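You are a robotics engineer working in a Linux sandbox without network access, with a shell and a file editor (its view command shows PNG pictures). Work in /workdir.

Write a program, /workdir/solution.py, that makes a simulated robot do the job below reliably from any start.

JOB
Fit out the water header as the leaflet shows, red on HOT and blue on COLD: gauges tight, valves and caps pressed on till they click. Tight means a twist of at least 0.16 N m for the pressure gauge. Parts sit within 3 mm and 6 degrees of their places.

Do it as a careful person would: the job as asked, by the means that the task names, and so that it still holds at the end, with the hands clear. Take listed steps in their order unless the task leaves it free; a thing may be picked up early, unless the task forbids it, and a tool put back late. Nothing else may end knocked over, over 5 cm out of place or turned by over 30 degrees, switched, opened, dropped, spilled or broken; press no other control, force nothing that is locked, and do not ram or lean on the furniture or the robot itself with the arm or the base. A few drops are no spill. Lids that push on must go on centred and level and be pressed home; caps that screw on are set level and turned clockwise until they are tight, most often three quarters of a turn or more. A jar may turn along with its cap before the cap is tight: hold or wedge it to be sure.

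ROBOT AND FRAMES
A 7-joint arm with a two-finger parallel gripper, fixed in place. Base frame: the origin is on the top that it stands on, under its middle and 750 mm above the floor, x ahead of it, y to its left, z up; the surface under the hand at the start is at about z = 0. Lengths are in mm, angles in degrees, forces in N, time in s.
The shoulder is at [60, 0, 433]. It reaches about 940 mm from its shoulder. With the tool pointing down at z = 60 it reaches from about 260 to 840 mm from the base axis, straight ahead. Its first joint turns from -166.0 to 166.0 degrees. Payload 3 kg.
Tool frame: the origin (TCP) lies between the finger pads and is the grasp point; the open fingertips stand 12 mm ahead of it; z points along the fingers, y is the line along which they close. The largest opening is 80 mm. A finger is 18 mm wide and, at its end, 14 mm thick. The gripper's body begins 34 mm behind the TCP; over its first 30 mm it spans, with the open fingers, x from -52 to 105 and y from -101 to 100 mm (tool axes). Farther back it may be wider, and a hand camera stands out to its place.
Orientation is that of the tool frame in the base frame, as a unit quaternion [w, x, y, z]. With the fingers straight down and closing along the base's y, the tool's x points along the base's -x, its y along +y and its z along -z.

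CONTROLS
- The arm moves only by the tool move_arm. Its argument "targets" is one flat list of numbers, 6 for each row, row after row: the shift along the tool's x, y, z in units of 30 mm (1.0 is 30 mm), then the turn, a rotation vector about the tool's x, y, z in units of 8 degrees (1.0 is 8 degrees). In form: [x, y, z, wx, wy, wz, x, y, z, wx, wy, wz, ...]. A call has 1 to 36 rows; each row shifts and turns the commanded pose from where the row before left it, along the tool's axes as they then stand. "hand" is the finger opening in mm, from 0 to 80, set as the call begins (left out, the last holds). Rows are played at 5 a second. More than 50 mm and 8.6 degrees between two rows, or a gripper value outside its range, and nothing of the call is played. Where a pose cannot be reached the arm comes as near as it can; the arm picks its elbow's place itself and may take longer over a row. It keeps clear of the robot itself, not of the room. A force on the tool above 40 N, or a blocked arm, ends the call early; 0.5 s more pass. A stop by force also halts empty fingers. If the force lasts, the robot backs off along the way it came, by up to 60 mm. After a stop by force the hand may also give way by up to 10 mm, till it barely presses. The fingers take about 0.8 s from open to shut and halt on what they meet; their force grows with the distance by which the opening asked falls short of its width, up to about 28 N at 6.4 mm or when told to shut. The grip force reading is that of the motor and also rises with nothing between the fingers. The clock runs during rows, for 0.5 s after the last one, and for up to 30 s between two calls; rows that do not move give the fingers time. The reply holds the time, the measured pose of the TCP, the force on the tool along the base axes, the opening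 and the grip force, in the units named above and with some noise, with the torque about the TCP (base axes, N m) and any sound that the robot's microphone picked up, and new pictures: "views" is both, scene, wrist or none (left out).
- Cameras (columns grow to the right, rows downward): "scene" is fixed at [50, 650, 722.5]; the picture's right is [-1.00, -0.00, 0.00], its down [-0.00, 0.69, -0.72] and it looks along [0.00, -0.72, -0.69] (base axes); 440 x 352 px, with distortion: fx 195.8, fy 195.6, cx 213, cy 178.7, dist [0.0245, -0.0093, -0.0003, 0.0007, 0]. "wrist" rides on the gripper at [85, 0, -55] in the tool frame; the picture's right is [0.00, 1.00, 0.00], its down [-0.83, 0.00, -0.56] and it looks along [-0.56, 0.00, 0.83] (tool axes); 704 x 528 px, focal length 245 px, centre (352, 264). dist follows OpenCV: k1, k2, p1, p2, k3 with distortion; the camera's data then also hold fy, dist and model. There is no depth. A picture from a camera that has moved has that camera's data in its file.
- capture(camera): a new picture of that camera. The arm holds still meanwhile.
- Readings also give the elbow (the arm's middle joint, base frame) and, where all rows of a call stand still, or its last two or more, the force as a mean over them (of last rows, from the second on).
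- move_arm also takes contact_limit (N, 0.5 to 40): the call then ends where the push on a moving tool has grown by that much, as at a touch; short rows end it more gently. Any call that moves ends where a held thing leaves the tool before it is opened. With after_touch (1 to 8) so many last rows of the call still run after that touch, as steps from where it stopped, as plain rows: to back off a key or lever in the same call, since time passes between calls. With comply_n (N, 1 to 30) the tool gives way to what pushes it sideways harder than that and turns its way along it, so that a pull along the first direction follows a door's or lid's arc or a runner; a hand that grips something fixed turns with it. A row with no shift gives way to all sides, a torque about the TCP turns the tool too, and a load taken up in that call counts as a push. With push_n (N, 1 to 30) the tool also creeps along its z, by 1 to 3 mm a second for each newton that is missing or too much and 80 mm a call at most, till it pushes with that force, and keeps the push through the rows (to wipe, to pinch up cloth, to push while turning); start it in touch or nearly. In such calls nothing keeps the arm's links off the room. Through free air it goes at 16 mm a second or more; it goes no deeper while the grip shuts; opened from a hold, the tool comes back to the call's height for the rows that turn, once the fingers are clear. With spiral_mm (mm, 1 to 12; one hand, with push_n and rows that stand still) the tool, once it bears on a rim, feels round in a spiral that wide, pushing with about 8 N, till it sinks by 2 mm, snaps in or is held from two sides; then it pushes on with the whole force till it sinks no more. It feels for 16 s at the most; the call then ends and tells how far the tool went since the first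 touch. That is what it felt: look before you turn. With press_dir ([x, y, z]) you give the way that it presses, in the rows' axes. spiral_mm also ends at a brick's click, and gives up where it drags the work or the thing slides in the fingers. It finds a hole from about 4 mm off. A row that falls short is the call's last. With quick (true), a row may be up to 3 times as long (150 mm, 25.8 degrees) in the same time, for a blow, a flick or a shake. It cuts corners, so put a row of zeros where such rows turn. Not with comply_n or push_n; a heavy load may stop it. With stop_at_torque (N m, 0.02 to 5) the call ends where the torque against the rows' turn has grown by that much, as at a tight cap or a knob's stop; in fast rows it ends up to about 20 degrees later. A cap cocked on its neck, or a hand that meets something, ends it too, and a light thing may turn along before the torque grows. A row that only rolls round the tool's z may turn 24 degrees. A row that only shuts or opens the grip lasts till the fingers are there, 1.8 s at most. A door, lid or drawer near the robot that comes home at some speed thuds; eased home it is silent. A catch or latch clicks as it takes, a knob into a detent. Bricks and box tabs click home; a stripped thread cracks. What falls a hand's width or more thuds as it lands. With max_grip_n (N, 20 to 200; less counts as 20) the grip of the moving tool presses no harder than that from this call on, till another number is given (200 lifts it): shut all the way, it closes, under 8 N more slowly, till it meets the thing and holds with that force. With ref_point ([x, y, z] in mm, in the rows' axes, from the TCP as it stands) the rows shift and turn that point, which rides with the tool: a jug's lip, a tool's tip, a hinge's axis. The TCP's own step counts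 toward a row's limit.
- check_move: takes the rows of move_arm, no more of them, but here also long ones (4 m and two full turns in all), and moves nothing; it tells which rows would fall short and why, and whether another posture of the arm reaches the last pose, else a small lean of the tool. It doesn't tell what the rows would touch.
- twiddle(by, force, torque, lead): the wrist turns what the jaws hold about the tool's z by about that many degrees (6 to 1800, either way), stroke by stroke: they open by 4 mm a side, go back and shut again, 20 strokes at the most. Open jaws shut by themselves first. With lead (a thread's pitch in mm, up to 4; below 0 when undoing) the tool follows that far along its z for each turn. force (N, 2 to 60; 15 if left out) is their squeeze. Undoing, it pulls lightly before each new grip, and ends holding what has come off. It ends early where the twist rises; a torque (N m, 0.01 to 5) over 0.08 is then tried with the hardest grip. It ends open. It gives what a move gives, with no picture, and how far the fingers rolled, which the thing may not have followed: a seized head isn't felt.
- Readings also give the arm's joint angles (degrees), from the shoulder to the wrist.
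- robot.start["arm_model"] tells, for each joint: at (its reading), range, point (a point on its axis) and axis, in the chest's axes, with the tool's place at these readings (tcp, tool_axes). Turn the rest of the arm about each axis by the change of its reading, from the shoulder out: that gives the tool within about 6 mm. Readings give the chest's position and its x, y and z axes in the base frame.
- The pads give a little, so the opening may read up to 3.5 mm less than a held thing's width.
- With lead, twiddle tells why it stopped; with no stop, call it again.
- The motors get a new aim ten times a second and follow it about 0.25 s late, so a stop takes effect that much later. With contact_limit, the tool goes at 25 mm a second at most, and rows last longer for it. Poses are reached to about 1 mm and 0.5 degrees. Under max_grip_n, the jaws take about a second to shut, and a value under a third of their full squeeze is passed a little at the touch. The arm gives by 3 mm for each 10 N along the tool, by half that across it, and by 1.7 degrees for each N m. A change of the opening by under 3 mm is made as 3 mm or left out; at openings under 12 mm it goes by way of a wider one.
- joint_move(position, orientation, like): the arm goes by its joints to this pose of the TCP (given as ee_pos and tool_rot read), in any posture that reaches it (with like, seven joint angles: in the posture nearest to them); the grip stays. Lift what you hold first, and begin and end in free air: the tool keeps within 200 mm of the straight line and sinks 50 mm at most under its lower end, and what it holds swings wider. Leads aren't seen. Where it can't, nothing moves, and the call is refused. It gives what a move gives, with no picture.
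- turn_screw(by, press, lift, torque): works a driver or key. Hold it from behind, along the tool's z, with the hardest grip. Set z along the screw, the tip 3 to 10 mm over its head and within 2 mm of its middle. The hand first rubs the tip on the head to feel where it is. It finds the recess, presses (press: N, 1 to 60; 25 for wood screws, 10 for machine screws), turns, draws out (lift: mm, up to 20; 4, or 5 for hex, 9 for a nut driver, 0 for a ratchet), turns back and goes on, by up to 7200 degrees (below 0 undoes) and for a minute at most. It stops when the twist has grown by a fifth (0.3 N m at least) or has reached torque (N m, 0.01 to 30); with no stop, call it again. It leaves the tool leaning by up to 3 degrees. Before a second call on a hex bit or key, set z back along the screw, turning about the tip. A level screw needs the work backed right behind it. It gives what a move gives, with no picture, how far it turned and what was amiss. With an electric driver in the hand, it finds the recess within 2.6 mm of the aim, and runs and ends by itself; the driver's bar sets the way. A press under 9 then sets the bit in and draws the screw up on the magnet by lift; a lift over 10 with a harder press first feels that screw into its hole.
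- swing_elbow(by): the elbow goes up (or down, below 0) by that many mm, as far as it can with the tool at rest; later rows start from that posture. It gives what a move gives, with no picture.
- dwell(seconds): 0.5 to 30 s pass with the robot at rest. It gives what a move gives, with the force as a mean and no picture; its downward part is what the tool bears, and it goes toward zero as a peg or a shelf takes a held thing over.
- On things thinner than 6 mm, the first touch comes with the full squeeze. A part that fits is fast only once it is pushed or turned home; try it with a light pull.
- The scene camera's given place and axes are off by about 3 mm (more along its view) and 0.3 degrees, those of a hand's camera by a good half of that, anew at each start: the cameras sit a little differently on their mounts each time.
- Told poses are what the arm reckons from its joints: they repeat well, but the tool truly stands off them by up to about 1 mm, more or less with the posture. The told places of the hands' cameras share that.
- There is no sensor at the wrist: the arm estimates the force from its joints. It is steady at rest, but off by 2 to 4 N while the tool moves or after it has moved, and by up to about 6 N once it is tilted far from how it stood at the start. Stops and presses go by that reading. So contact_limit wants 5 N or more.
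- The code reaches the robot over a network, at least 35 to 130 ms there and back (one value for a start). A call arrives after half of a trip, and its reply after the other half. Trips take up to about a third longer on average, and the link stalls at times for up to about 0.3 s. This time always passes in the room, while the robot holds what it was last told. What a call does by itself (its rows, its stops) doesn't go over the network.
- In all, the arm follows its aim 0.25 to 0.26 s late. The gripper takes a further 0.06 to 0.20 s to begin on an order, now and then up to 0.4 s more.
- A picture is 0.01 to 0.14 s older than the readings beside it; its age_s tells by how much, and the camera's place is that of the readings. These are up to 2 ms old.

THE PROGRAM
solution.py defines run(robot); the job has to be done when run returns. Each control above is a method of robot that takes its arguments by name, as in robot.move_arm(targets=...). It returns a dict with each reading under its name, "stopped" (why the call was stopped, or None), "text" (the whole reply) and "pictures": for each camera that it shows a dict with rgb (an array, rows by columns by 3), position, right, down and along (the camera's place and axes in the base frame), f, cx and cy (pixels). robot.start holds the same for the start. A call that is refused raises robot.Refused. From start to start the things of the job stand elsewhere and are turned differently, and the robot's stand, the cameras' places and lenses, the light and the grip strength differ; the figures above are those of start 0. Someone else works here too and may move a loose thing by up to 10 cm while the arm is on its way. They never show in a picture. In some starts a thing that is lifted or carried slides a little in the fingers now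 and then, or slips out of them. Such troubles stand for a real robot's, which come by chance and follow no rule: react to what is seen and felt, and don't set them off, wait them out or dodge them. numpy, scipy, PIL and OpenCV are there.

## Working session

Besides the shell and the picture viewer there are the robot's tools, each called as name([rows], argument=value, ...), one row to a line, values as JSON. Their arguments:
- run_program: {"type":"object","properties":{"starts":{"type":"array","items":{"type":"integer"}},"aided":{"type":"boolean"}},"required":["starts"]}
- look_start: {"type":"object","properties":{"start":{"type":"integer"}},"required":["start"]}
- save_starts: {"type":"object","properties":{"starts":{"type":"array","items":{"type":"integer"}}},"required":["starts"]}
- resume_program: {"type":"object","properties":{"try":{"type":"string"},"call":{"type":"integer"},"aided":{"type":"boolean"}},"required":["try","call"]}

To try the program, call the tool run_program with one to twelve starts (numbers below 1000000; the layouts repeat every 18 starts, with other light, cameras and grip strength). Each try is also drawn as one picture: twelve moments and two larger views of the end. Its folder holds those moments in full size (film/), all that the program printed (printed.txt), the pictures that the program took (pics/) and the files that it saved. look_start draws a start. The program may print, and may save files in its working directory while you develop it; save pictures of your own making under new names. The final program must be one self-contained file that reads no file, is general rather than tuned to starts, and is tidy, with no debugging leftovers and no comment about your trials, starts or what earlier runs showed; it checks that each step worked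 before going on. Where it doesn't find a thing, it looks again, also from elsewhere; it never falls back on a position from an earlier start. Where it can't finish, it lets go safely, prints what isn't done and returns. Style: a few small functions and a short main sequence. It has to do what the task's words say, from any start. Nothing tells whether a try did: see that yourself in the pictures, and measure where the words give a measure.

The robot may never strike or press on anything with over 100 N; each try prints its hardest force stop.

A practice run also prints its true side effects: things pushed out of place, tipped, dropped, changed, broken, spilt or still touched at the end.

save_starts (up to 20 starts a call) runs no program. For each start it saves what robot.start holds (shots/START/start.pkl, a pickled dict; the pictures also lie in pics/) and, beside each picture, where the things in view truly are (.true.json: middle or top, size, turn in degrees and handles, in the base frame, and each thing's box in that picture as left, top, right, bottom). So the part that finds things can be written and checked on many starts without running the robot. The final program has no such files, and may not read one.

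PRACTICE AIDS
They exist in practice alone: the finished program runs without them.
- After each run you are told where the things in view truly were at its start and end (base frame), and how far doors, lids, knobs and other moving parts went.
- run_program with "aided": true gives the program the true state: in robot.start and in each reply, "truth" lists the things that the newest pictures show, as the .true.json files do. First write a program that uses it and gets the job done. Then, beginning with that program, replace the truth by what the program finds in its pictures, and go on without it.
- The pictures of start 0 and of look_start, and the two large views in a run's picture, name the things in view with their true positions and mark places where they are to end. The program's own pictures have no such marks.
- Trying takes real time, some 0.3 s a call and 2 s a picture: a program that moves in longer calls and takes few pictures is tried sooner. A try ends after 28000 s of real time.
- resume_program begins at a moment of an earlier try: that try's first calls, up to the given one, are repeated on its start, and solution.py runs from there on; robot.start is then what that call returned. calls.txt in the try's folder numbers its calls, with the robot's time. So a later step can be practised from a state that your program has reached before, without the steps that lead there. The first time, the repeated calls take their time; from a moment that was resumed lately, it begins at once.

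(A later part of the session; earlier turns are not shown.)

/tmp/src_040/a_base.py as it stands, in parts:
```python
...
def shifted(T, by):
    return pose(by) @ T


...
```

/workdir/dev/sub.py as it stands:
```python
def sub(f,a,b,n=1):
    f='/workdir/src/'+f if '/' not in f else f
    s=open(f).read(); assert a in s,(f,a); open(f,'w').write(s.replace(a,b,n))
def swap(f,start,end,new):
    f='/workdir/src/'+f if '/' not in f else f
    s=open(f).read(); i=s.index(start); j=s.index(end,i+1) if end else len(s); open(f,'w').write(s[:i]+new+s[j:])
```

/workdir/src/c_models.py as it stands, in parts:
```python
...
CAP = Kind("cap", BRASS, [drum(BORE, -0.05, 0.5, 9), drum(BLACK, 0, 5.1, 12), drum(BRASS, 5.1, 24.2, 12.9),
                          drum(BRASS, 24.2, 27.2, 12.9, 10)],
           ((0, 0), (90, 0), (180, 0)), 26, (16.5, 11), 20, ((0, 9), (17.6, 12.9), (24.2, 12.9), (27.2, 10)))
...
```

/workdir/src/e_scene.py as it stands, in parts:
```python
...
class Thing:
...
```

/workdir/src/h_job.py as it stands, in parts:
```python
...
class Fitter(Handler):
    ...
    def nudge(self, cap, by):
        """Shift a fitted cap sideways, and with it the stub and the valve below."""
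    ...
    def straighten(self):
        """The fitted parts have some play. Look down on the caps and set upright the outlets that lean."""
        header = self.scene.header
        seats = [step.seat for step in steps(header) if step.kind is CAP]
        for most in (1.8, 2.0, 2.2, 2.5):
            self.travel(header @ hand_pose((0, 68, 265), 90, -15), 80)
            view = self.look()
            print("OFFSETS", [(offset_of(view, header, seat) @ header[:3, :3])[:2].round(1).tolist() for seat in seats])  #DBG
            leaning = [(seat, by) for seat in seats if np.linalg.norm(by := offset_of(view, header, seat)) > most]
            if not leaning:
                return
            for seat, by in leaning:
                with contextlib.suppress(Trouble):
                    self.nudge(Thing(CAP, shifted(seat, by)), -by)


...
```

```bash
cd /workdir; cat src/f_arm.py src/g_plan.py
```

```text
# ---------------------------------------------------------------- the arm

STRAIGHT_ELBOW = 32


class Trouble(Exception):
    """A step did not go as it should."""


class Refusal(Trouble):
    """The robot did not take a call."""


class NoWay(Trouble):
    """No straight way is clear for the hand."""


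class Impasse(Trouble):
    """Trying the step again would not help."""


class Chain:
    """The arm's kinematics, for many postures at once."""

    def __init__(self, start):
        model, chest = start["arm_model"], pose(start["chest position"])
        chest[:3, :3] = np.transpose(start["chest axes"])
        self.zero, (self.low, self.high) = np.array(model["at"]), np.transpose(model["range"])
        self.points, self.axes = apply(chest, model["point"]), unit(model["axis"] @ chest[:3, :3].T)
        self.tool = pose(model["tcp"])
        self.tool[:3, :3] = Rotation.from_matrix(np.transpose(model["tool_axes"])).as_matrix()
        self.tool, self.shoulder = chest @ self.tool, self.points[0] * [1, 1, 0]

    def forward(self, joints):
        """The tool's poses, and the joints' points and axes."""
        T, points, axes = np.tile(np.eye(4), (len(joints), 1, 1)), [], []
        for point, axis, angles in zip(self.points, self.axes, np.radians(joints - self.zero).T):
            points.append(T[:, :3, :3] @ point + T[:, :3, 3])
            axes.append(T[:, :3, :3] @ axis)
            link = np.tile(np.eye(4), (len(joints), 1, 1))
            link[:, :3, :3] = Rotation.from_rotvec(angles[:, None] * axis).as_matrix()
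            link[:, :3, 3] = point - link[:, :3, :3] @ point
            T = T @ link
        return T @ self.tool, np.stack(points, 1), np.stack(axes, 1)

    def closer(self, joints, goals, drift):
        """Postures nearer to the goals, by the least change beyond a drift that is wished for."""
        tools, points, axes = self.forward(joints)
        swing = Rotation.from_matrix(goals[:, :3, :3] @ tools[:, :3, :3].transpose(0, 2, 1)).as_rotvec()
        J = np.dstack([np.cross(axes, tools[:, None, :3, 3] - points) / 300, axes]).transpose(0, 2, 1)
        miss = np.c_[(goals - tools)[:, :3, 3] / 300, swing][..., None] - J @ drift[..., None]
        step = drift + (J.transpose(0, 2, 1) @ np.linalg.solve(J @ J.transpose(0, 2, 1) + 1e-3 * np.eye(6), miss))[..., 0]
        return joints + np.degrees(step / np.maximum(1, 2 * abs(step).max(1, keepdims=True)))

    def solve(self, goals, like=None):
        """Postures for tool poses, and the degrees that each has to spare (below 0: out of reach)."""
        goals = np.array(goals)
        bearings = heading((goals[:, :3, 3] - 200 * goals[:, :3, 2] - self.shoulder).T)
        joints = np.tile([0, 20, 0, 120, 0, 40, 0.0] if like is None else like, (len(goals), 1))
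        if like is None:
            joints[:, 0], joints[:, 6] = bearings, wrapped(bearings - heading(-goals[:, :3, 0].T))
        near_mast = ramp((bearings + 135) % 360 - 135, 85, 125)
        for turn in range(30):
            round_the_mast = np.outer(near_mast * np.clip(8 * joints[:, 1], -35, 70), np.eye(7)[2])
            joints = self.closer(joints, goals, np.radians(round_the_mast - joints) * [0, 0, 0.5, 0, 0.05, 0, 0] * (turn < 24))
        joints[:, 6] = wrapped(joints[:, 6] + 45) - 45
        tools, points, _ = self.forward(joints)
        forearm = np.linspace(points[:, 3], points[:, 5], 12)
        off_mast = np.linalg.norm((forearm - MAST)[..., :2], axis=2).min(0) - 122
        spare = np.c_[joints - self.low, self.high - joints, joints[:, 3] - STRAIGHT_ELBOW, off_mast / 2].min(1)
        reached = (abs(goals - tools) < (0.003, 0.003, 0.003, 1)).all((1, 2))
        return joints, np.where(reached, spare, -99)

    def descend(self, joints, goals, height):
        """The postures in which the arm arrives at the goals when it comes straight down from a height above them."""
        for up in np.linspace(height, 0, 12):
            joints = self.closer(joints, pose(Z * up) @ goals, 0 * joints)
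        return joints


class Arm:
    """The robot's controls in terms of poses; aim is the pose that it was last told."""

    def __init__(self, robot):
        self.robot, self.chain, self.readings = robot, Chain(robot.start), dict(robot.start)
        self.aim, self.heard, self.knocks = self.pose, "", 0

    @property
    def pose(self):
        T = pose(self.readings["ee_pos"])
        T[:3, :3] = Rotation.from_quat(np.roll(self.readings["tool_rot"], -1)).as_matrix()
        return T

    @property
    def joints(self):
        return np.array(self.readings["joint angles"], float)

    @property
    def gap(self):
        return self.readings["finger_gap"]

    @property
    def force(self):
        return self.readings["wrist_force"][2]

    def call(self, control, aim=None, **options):
        try:
            reply = getattr(self.robot, control)(**options)
        except self.robot.Refused as refusal:
            raise Refusal(f"a call was refused: {refusal}") from None
        self.readings.update(reply)
        self.heard += str(reply.get("heard", ""))
        self.aim = self.aim if aim is None else aim
        if reply["stopped"] or not alike(self.aim, self.pose, 2, 1):
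            self.aim = self.pose
        if "left the tool" in (reply["stopped"] or ""):
            raise Trouble("the part slipped out of the fingers")
        return reply

    def follow(self, path, step=45.0, **options):
        """Move through the poses; returns the last reply, which tells of a stop."""
        path = spaced([self.aim, *path], step)
        path.append(path[-1])
        rows = [np.r_[apply(inverse(A), B[:3, 3]) / 30, turn_between(A, B) / 8] for A, B in zip(path, path[1:])]
        for first in range(0, len(rows), 36):
            last = min(first + 36, len(rows))
            reply = self.call("move_arm", path[last], targets=np.ravel(rows[first:last]).tolist(), **options)
            if reply["stopped"]:
                break
        return reply

    def expect_free(self, reply):
        if reply["stopped"]:
            self.knocks += 1
            raise Trouble("the arm met something on its way")

    def move(self, *path, **options):
        """A move through free air."""
        self.expect_free(self.follow(path, **options))
        if not alike(path[-1], self.pose, 5, 3):
            raise Trouble("a move fell short")

    def bear_on(self, by):
        """Shift the aim while the tool may be held back; returns the upward force on it."""
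        aim = shifted(self.aim, by)
        if not self.follow([aim, aim])["stopped"]:
            self.aim = aim
        return self.force

    def reach(self, goal, joints):
        """Go by the joints to a pose in the given posture, in legs short enough to be taken straight.
        A leg that is refused is gone along the same way, with the elbow left to the robot."""
        postures = np.linspace(self.joints, joints, int(abs(joints - self.joints).max() / 65) + 2)
        for last, posture, tool in zip(postures, postures[1:], [*self.chain.forward(postures)[0][1:-1], goal]):
            quaternion = np.roll(Rotation.from_matrix(tool[:3, :3]).as_quat(), 1)
            try:
                reply = self.call("joint_move", tool, position=tool[:3, 3].tolist(),
                                  orientation=quaternion.tolist(), like=posture.tolist())
            except Refusal:
                print("REFUSED", np.round(posture))  #DBG
                self.move(*self.chain.forward(np.linspace(last, posture, 9))[0][1:-1], tool)
                continue
            self.expect_free(reply)

    def lift(self, goal):
        """Straight up; by the joints where the arm is folded so far that its elbow would swing out."""
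        path = spaced([self.aim, goal], 60)[1:]
        postures = self.chain.solve(path, self.joints)[0]
        if postures[:, 3].max() < 150 or alike(self.aim, goal, 20, 5):
            self.move(goal)
        else:
            for tool, posture in zip(path, postures):
                self.reach(tool, posture)

    def picture(self):
        return self.call("capture", camera="wrist")["pictures"]["wrist"]

    def grip(self, opening):
        self.call("move_arm", targets=[0.0] * 6, hand=float(opening))
        return self.gap


# ---------------------------------------------------------------- planning

NEVER = np.inf
ABOVE_PARTS, ABOVE_RACKS, ABOVE_BENCH, ABOVE_ROOM = 50, 105, 395, 480
OFF_EDGE = 190


class Field:
    """Distances from some pieces, up to 24 mm, on a grid."""

    def __init__(self, pieces, cell):
        self.corners = np.vstack([piece.corners for piece in pieces])
        self.cell, self.low = cell, self.corners.min(0) - 25
        axes = [np.arange(low, high + 25 + cell, cell, np.float32) for low, high in zip(self.low, self.corners.max(0))]
        x, y, z = np.meshgrid(*axes, indexing="ij", sparse=True)
        self.values = np.float32(24)
        for piece in pieces:
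            faces = np.float32(np.c_[piece.normals, piece.offsets])
            outside = functools.reduce(np.maximum, (a * x + b * y + c * z - d for a, b, c, d in faces))
            self.values = np.minimum(self.values, outside)

    def __call__(self, *coordinates):
        return self.values[tuple(np.clip((c - np.float32(low)) / self.cell + 0.5, 0, size - 1).astype(np.int32)
                                 for c, low, size in zip(coordinates, self.low, self.values.shape))]


FINGER = Field(finger_pieces(0)[4:], 0.7)
BODY = Field([taper(((-25, 25), (-100, 101), -104), ((-19, 19), (-101, 101), -35)),
              taper(((-33, 33), (-35, 35), -106), ((-20, 20), (-35, 35), -35)),
              block(BLACK, (-52, -20), (-16, 16), (-82, -45)),
              taper(((-14, 14), (-14, 14), -25), ((-14, 14), (-14, 14), 1), CAMERA_IN_TOOL),
              taper(((20, 40), (-6, 6), -96), ((72, 92), (-6, 6), -68)),
              drum(WHITE, -170, -106, 46, sides=16),
              block(WHITE, (-33, 33), (-90, 0), (-145, -104)), block(WHITE, (-8, 8), (0, 104), (-120, -60))], 2.0)


def hand_room(tools, gap, points):
    """For each tool pose, how far the fingers and the gripper's body keep from the points."""
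    rooms = []
    points = np.float32(np.r_[points, [[0, 0, -999]]].T)
    for T in np.float32(tools):
        x, y, z = T[:3, :3].T @ (points - T[:3, 3:])
        near = (abs(x - 25) < 105) & (abs(y) < 125) & (abs(z + 80) < 116)
        x, y, z = x[near], y[near], z[near]
        rooms.append((FINGER(x, abs(y) - gap / 2, z).min(initial=24), BODY(x, y, z).min(initial=24)))
    return np.transpose(rooms)


class Planner:
    """Rates the poses of the hand among the things of the scene, without some and with others that are coming."""

    def __init__(self, chain, scene, without=(), coming=()):
        self.chain, self.scene = chain, scene
        self.points = np.vstack([scene.obstacles(without), *(thing.points for thing in coming)])
        self.tree = cKDTree(self.points[::2], balanced_tree=False)

    def near(self, tools):
        places = np.asarray(tools)[:, :3, 3]
        return self.points[((self.points > places.min(0) - (200, 200, 90)) & (self.points < places.max(0) + 220)).all(1)]

    def arm_room(self, joints):
        """How far the wrist and the forearm keep from the bench and all on it."""
        tools, points, axes = self.chain.forward(joints)
        wrist, elbow, side, tcp, back = points[:, 5], points[:, 3], axes[:, 5], tools[:, :3, 3], -tools[:, :3, 2]
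        balls = ((tcp + back * 180, 52), (tcp + back * 210, 60), (wrist - 15 * side, 65), (wrist + 35 * side, 65),
                 (wrist + 85 * side, 68), (0.7 * wrist + 0.3 * elbow, 105), (0.4 * wrist + 0.6 * elbow, 95))
        return np.min([np.minimum(self.tree.query(centre, distance_upper_bound=150)[0], centre[:, 2]) - radius
                       for centre, radius in balls], axis=0)

    def costs(self, tools, gap):
        """How tight and how awkward each tool pose is."""
        def tight(room, least, ample):
            return np.where(room < least, NEVER, 6 * ramp(room, ample, least) ** 2)

        fingers, body = hand_room(tools, gap, self.near(tools))
        costs = tight(fingers, 1.2, 9) + tight(body, 3, 18)
        free = costs < NEVER
        if free.any():
            goals = np.array(tools)[free]
            joints, spare = self.chain.solve(np.concatenate([pose(Z * up) @ goals for up in (0, 70, 150)]))
            (joints, _, high), (there, above, far_above) = joints.reshape(3, -1, 7), spare.reshape(3, -1)
            room = np.minimum(self.arm_room(joints), self.arm_room(self.chain.descend(high, goals, 150)))
            costs[free] += (tight(room, 2, 30) + tight(np.minimum(there, above), 1.5, 20)
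                            + 4 * ramp(far_above, 8, 0) + 3 * ramp(abs(joints[:, 6] + 45), 110, 160))
        return costs

    def room(self, tools, gap, load):
        """How far the hand and the points of its load keep from everything, over all the poses."""
        carried = np.vstack([apply(T, load) for T in tools])
        return min(hand_room(tools, gap, self.near(tools)).min(), carried[:, 2].min(),
                   self.tree.query(carried, distance_upper_bound=30)[0].min())

    def inward(self, tool, gap, load):
        """A low way from the bench's edges, as far as it is clear, so that a part that slips stays on the bench."""
        by = self.scene.from_edges(tool[:3, 3], OFF_EDGE)
        for share, up, turn in itertools.product((1, 0.6), (0, 16), (0, 25, -25, 50, -50)):
            goal = shifted(tool, apply(pose(Z * up, Z * turn), by * share / towards(turn)[0]))
            path = spaced([tool, shifted(tool, Z * up), goal], 8)
            if np.linalg.norm(by) > 15 and self.room(path, gap, load) > 7 and self.costs([goal], gap)[0] < NEVER:
                return path
        return []

    def raised(self, tool, height, like=None):
        """The tool at a height, drawn outward if the arm cannot fold so far; also its posture and what that has to spare."""
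        outward = unit((tool[:3, 3] - self.chain.shoulder) * [1, 1, 0])
        tools = [shifted(tool, Z * max(0, height - tool[2, 3]) + outward * by) for by in (0, 25, 50, 75, -30, -60)]
        joints, spare = self.chain.solve(tools, like)
        best = np.argmax(np.minimum(spare, 3))
        return tools[best], joints[best], spare[best]

    def route(self, start, joints, goal, gap, load, least):
        """The lowest clear way across for the hand and its load, neither of them under the least height:
        its two ends, and the posture at the second."""
        least = min(least + start[2, 3] - apply(start, load)[:, 2].min(), ABOVE_BENCH)
        for height in range(int(max(least, min(start[2, 3], goal[2, 3], 450))), 460, 25):
            up, first, _ = self.raised(start, height, joints) if height > start[2, 3] else (start, joints, 0)
            over, last, spare = self.raised(goal, height)
            steps = np.linspace(first, last, int(abs(last - first).max() / 2) + 2)
            slants = [spaced([low, high], 8)[1:] for low, high in ((start, up), (goal, over)) if (low != high)[:2, 3].any()]
            if spare > 0 and all(self.room(slant, gap, load) > 5 for slant in slants):
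                room = self.room(self.chain.forward(steps)[0], gap, load)
                if room > 5 if height > ABOVE_BENCH else room > 16 and self.arm_room(steps).min() > 6:
                    return up, over, last
        raise NoWay("no clear way for the hand")


def headroom(tool, gap):
    """How far the hand may come down before it is too near the bench."""
    finger = FINGER.corners + Y * gap / 2
    return min(apply(tool, np.r_[finger, finger * [1, -1, 1]])[:, 2].min() - 3, apply(tool, BODY.corners)[:, 2].min() - 6)


class Grasp:
    """A way to take a thing: the tool's pose, the opening, and the thing's pose in the hand.
    Pads that come at it with a skew turn it as they shut."""

    def __init__(self, thing, hold, yaw, pitch, roll=0, aside=0, play=18, skew=0):
        self.thing, self.way, kind = thing, (hold, yaw, pitch, roll, aside, play, skew), thing.kind
        self.pitch, self.roll, self.skew, endwise = pitch, roll, skew, hold not in kind.holds
        self.width = kind.length if endwise else kind.width
        self.opening = min(self.width + play, 79)
        pads = apply(thing.pose, Z * hold)
        square = hand_pose(pads, yaw, pitch, roll) @ pose((aside, 0, -PAD_Z))
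        tool = pose(pads, skew * unit(np.cross(thing.pose[:3, 2], square[:3, 1]))) @ shifted(square, -pads)
        rise = max(thing.floor - headroom(tool, self.opening), 0 if thing.on_end else 2.5)
        self.tool, self.held = shifted(tool, Z * rise), inverse(shifted(square, Z * rise)) @ thing.pose
        self.cost = abs(pitch) / 15 + abs(roll) / 6 + abs(aside) / 2 + max(18 - play, 0) / 5 + abs(skew) / 3
        self.cost += 3 if endwise else 0.3 * kind.holds.index(hold)
        for T, half in ((self.held, self.width / 2 + 2), (inverse(self.tool) @ thing.pose, self.opening / 2 - 2)):
            x, y, z = apply(T, kind.shape.points).T
            if rise > 8.5 or z.min() < -30 or ((abs(x) < 9.5) & (abs(y) > half) & (z < 12.5)).any():
                self.cost = NEVER

    @property
    def load(self):
        return apply(self.held, self.thing.kind.shape.dots[::3, :3])

    @property
    def lean(self):
        return angle_between(self.held[:3, 2], -Z)

    @property
    def upright(self):
        """The pitch of the hand at which the held thing stands upright."""
        return heading(-self.held[[2, 0], 2])

    @property
    def fit_for_seating(self):
        """Whether the part is held near its top, between the pads, and straight enough for the camera to place it."""
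        kind, pads = self.thing.kind, apply(inverse(self.held), Z * PAD_Z)
        lean, aside = (3, 2.6) if kind is GAUGE else (33, 7) if kind is CAP else (19, 7)
        return (not self.skew and self.lean < lean and self.upright < 20 and abs(pads[:2]).max() < aside
                and -8 < pads[2] - kind.holds[0] < 12)


def ways_to_take(thing):
    """Lists of arguments for Grasp: the plain ones, those for cramped places, and the last resorts."""
    kind, along, pitches = thing.kind, heading(thing.pose[:, 2]), range(-45, 46, 15)
    product, skews = itertools.product, (-30, -20, -10, 10, 20, 30)
    if thing.on_end:
        holds, yaws = kind.holds[:1] if thing.tilt < 90 else kind.holds, heading(thing.pose[:, 0]) + np.arange(0, 360, 7.5)
        return (product(holds, yaws[::2], pitches), product(holds, yaws, pitches, [0], (-2.5, 0, 2.5), [10]),
                product(holds, yaws[::2], pitches, [0], [0], [20], () if kind in STUBS.values() else skews))
    across = kind.holds, (along, along + 180), pitches
    endwise = [kind.length / 2] * (kind in (CAP, *VALVES.values())), (along - 90, along + 90), pitches
    return ([*product(*across), *product(*endwise)],
            [*product(*across, range(-16, 17, 8), (-2.5, 0, 2.5), [10]), *product(*endwise, [0], (-2.5, 0, 2.5), [10])],
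            product(*across[:2], np.arange(-45, 46, 7.5), range(-16, 17, 8), [0], [24], skews))


def grasps(planner, thing, to_stand):
    """The ways in which the hand can take a thing, the easiest first; to_stand asks for one that can stand it up."""
    found = []
    for ways, enough in zip(ways_to_take(thing), (4, 13, NEVER)):
        fresh = [grasp for way in ways if (grasp := Grasp(thing, *way)).cost < NEVER]
        for opening in {grasp.opening for grasp in fresh}:
            batch = [grasp for grasp in fresh if grasp.opening == opening]
            for grasp, cost in zip(batch, planner.costs([grasp.tool for grasp in batch], opening)):
                grasp.cost += cost
        found += [grasp for grasp in fresh if grasp.cost < NEVER]
        if any(grasp.cost < enough and not (to_stand and letting_go(grasp)[0] >= 5) for grasp in found):
            break
    return sorted(found, key=lambda grasp: grasp.cost)


def seating(planner, grasp, seat):
    """The cost and the pose of the tool that best brings a part, held so, to its seat."""
    spins = [0] if grasp.thing.kind in VALVES.values() else range(0, 360, 15)
    tools = [seat @ pose(turn=Z * spin) @ inverse(grasp.held) for spin in spins]
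    costs = planner.costs(tools, grasp.opening) + [angle_between(-T[:3, 0], planner.scene.header[:3, 1]) / 60 for T in tools]
    return costs.min(), tools[costs.argmin()]


def lowered(tool, kind, held, spot):
    """The tool, turned as it is, where the held thing touches the bench at a spot."""
    return resting(kind, tool @ held, spot) @ inverse(held)


def letting_go(grasp):
    """The cost and the pitch at which to set a thing down: upright if that can be, else lying, else as it was."""
    kind, options = grasp.thing.kind, [(14, grasp.pitch)]
    for pitch in (np.clip(grasp.upright, -52, 52), *range(-45, 46, 15)):
        tool = lowered(hand_pose(0 * Z, 0, pitch, grasp.roll), kind, grasp.held, 0 * Z)
        tilt = Thing(kind, tool @ grasp.held).tilt
        if headroom(tool, grasp.opening) > -1.5:
            if tilt < kind.sway:
                options.append((tilt / 5, pitch))
            elif abs(tilt - 90) < 20 and (pitch == grasp.pitch or grasp.thing.tilt > 110):
                options.append((5 + abs(tilt - 90) / 5, pitch))
    return min(options)


def free_spots(planner, near):
    """Places on the bench with room around them and in easy reach, the best first."""
    grid = np.dstack(np.meshgrid(np.arange(BENCH_X[0] + 100, BENCH_X[1] - 100, 20), np.arange(BENCH_Y[0] + 100, -90, 20), 0))
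    spots = apply(planner.scene.header, grid.reshape(-1, 3))
    room = cKDTree(planner.points[::3, :2]).query(spots[:, :2])[0]
    reach = np.linalg.norm(spots - planner.chain.shoulder, axis=1)
    costs = 6 * ramp(room, 130, 45) + (abs(reach - 480) / 130) ** 2 + np.linalg.norm(spots - near, axis=1) / 400
    costs += np.linalg.norm(planner.scene.from_edges(spots, OFF_EDGE), axis=1) / 18
    costs[room < 45] = NEVER
    while costs.min() < NEVER:
        yield costs.min(), spots[costs.argmin()]
        costs[np.linalg.norm(spots - spots[costs.argmin()], axis=1) < 60] = NEVER


def landing(planner, grasp):
    """The tool pose at which to set a thing down so that it is easy to take again."""
    kind, pitch, options = grasp.thing.kind, letting_go(grasp)[1], [(NEVER, None)]
    for cost, spot in free_spots(planner, grasp.thing.centre):
        if cost > min(option[0] for option in options):
            break
        tools = [lowered(hand_pose(spot, yaw, pitch, grasp.roll), kind, grasp.held, spot) for yaw in range(0, 360, 15)]
        things = [Thing(kind, tool @ grasp.held) for tool in tools]
        again = [hand_pose(apply(t.pose, Z * kind.holds[0]), *((heading(-t.pose[:, 0]), 0) if t.tilt < 45 else
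                                                               (heading(t.pose[:, 2]), -45))) for t in things]
        turns = [np.linalg.norm(turn_between(grasp.tool, tool)) / 200 for tool in tools]
        options += zip(cost + planner.costs(tools, grasp.opening) + planner.costs(again, grasp.opening) + turns, tools)
    cost, tool = min(options, key=lambda option: option[0])
    if cost == NEVER:
        raise Trouble(f"no room to set the {kind.name} down")
    return tool


def behind(planner, thing, way):
    """The best poses of the shut hand right behind a thing that is to be pushed some way, and their costs."""
    tip, tools, costs = thing.centre + way * (((thing.points - thing.centre) @ way).min() - 19), [], []
    for yaw, pitch, aside in itertools.product(range(0, 360, 30), range(-45, 46, 15), (0, -5, 5)):
        tool = hand_pose(tip + aside * np.cross(Z, way), heading(way) + yaw, pitch) @ pose(-Z * 12)
        tools.append(shifted(tool, Z * (thing.floor - headroom(tool, 0))))
        costs.append(abs(pitch) / 15 + abs(aside) / 2 + 4 * (yaw % 90 > 0))
    costs = np.where(hand_room(tools, 0, thing.points).min(0) > 2, costs + planner.costs(tools, 0), NEVER)
    best = np.argsort(costs)[:min(30, (costs < NEVER).sum())]
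    return np.array(tools)[best], costs[best]


def pushes(planner, thing):
    """Ways to push a thing along, as (the hand's first pose, the shift), those that leave it freest first."""
    core, found = thing.centre + 0.7 * (apply(thing.pose, thing.kind.shape.dots[:, :3]) - thing.centre), []
    for way in map(towards, heading(thing.pose[:, 2]) + np.arange(0, 360, 15)):
        tools, costs = behind(planner, thing, way)
        for length in range(10, 151, 10):
            by = way * length
            room = planner.tree.query(core + by)[0]
            if costs.min(initial=NEVER) == NEVER or room.min() < 2 or planner.scene.from_edges(thing.centre + by, 40).any():
                break
            costs = np.maximum(costs, planner.costs(pose(by) @ tools, 0))
            if length > 20 and costs.min() < NEVER:
                found.append((costs.min() + length / 12 - np.minimum(room, 60).mean(), tools[costs.argmin()], by))
    return [push[1:] for push in sorted(found, key=lambda push: push[0])]
```

```bash
cd /workdir; python3 - <<'E'
exec(open('/workdir/dev/sub.py').read())
sub('src/h_job.py','self.nudge(Thing(CAP, shifted(seat, by)), -by)','self.nudge(Thing(CAP, shifted(seat, by)), -0.7 * by)')
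E
grep -n "nudge(" src/h_job.py; ./build.sh; cat dev/dbg.py; cat dev/ev.py
```

```text
445:    def nudge(self, cap, by):
468:                    self.nudge(Thing(CAP, shifted(seat, by)), -0.7 * by)
1918 solution.py


np.set_printoptions(precision=2,suppress=True,linewidth=220,legacy='1.25')
import pickle,time,builtins,traceback
_LOG=open('log.txt','w')
def print(*a,**k):
    builtins.print(*a,file=_LOG,flush=True)
    if not str(a[0]).startswith((' ','take','clear','header')): builtins.print(*a)
KNOWN={'time_s','ee_pos','tool_rot','wrist_force','wrist_torque','finger_gap','finger_force','joint angles','elbow','chest position','chest axes','stopped','text','pictures','truth',"joints allow a turn about the tool's z of",'mean force'}
_n=[0]; HINV=[np.eye(4)]; _F=[None]; _PICS=[]
class _Spy:
    def __init__(s,r): s.r=r; s.start=r.start; s.Refused=r.Refused
    def __getattr__(s,control):
        def go(**o):
            l=getattr(s.r,control)(**o); _n[0]+=1; f=_F[0]
            if control!='capture':
                print(f' #{_n[0]}',control,{k:v for k,v in o.items() if k not in('targets','position','orientation','like')},'t',l['time_s'],'p',apply(HINV[0],l['ee_pos']).round(1),'F',l['wrist_force'],'gap',l['finger_gap'],'j',np.round(l['joint angles']).astype(int),(l['stopped'] or '')[:90],{k:str(v)[:150] for k,v in l.items() if k not in KNOWN and not k.startswith('stopped in')} or '')
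            else:
                print(f' #{_n[0]} picture',len(_PICS)+1)
                sc=f.scene; pk=lambda ts:[(t.kind.name,t.pose) for t in ts]
                _PICS.append(dict(n=_n[0],gap=f.arm.gap,joints=f.arm.joints,truth=l.get('truth'),mount=f.mount,grey=f.grey,header=sc and sc.header,loose=sc and pk(sc.loose),fitted=sc and pk(sc.fitted),held=f.grasp and (f.grasp.thing.kind.name,f.grasp.held,f.grasp.way,f.grasp.thing.pose)))
                pickle.dump(_PICS,open('pics.pkl','wb'))
            return l
        return go
_init=Scout.__init__
def _dbg_init(s,robot):
    _F[0]=s; _init(s,_Spy(robot))
Scout.__init__=_dbg_init
_survey=Scout.survey
def _dbg_survey(s):
    _survey(s); HINV[0]=inverse(s.scene.header)
    print('header',s.scene.header[:2,3],heading(s.scene.header[:,0]),'missing',{k.name:s.scene.missing(k) for k in KIT if s.scene.missing(k)})
    pickle.dump((s.scene.header,s.mount,s.grey,[(t.kind.name,t.pose) for t in s.scene.loose],s.scene.furniture),open('survey.pkl','wb'))
Scout.survey=_dbg_survey
_run=run
def run(robot):
    _run(robot); f=_F[0]
    f.travel(f.scene.header@hand_pose((40,-110,300),90,0),80); l=f.arm.call('capture',camera='wrist')
    print('calls',_n[0],'t',f.arm.readings['time_s'],'cpu',round(time.process_time()))
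import sys,re,glob
for d in sorted(glob.glob(f'/workdir/runs/{sys.argv[1]}_*')):
    L=open(d+'/log.txt').read().splitlines(); print('==',d.split('/')[-1],L[-2:][0][:60],L[-1][:60])
    for l in L:
        if l.startswith(('The ','Making','Stopped','NOT','REFUSED','Not done')) or 'blocked' in l or 'passed its limit' in l or 'SLID' in l and len(sys.argv)>2: print('    ',l[:200])
```

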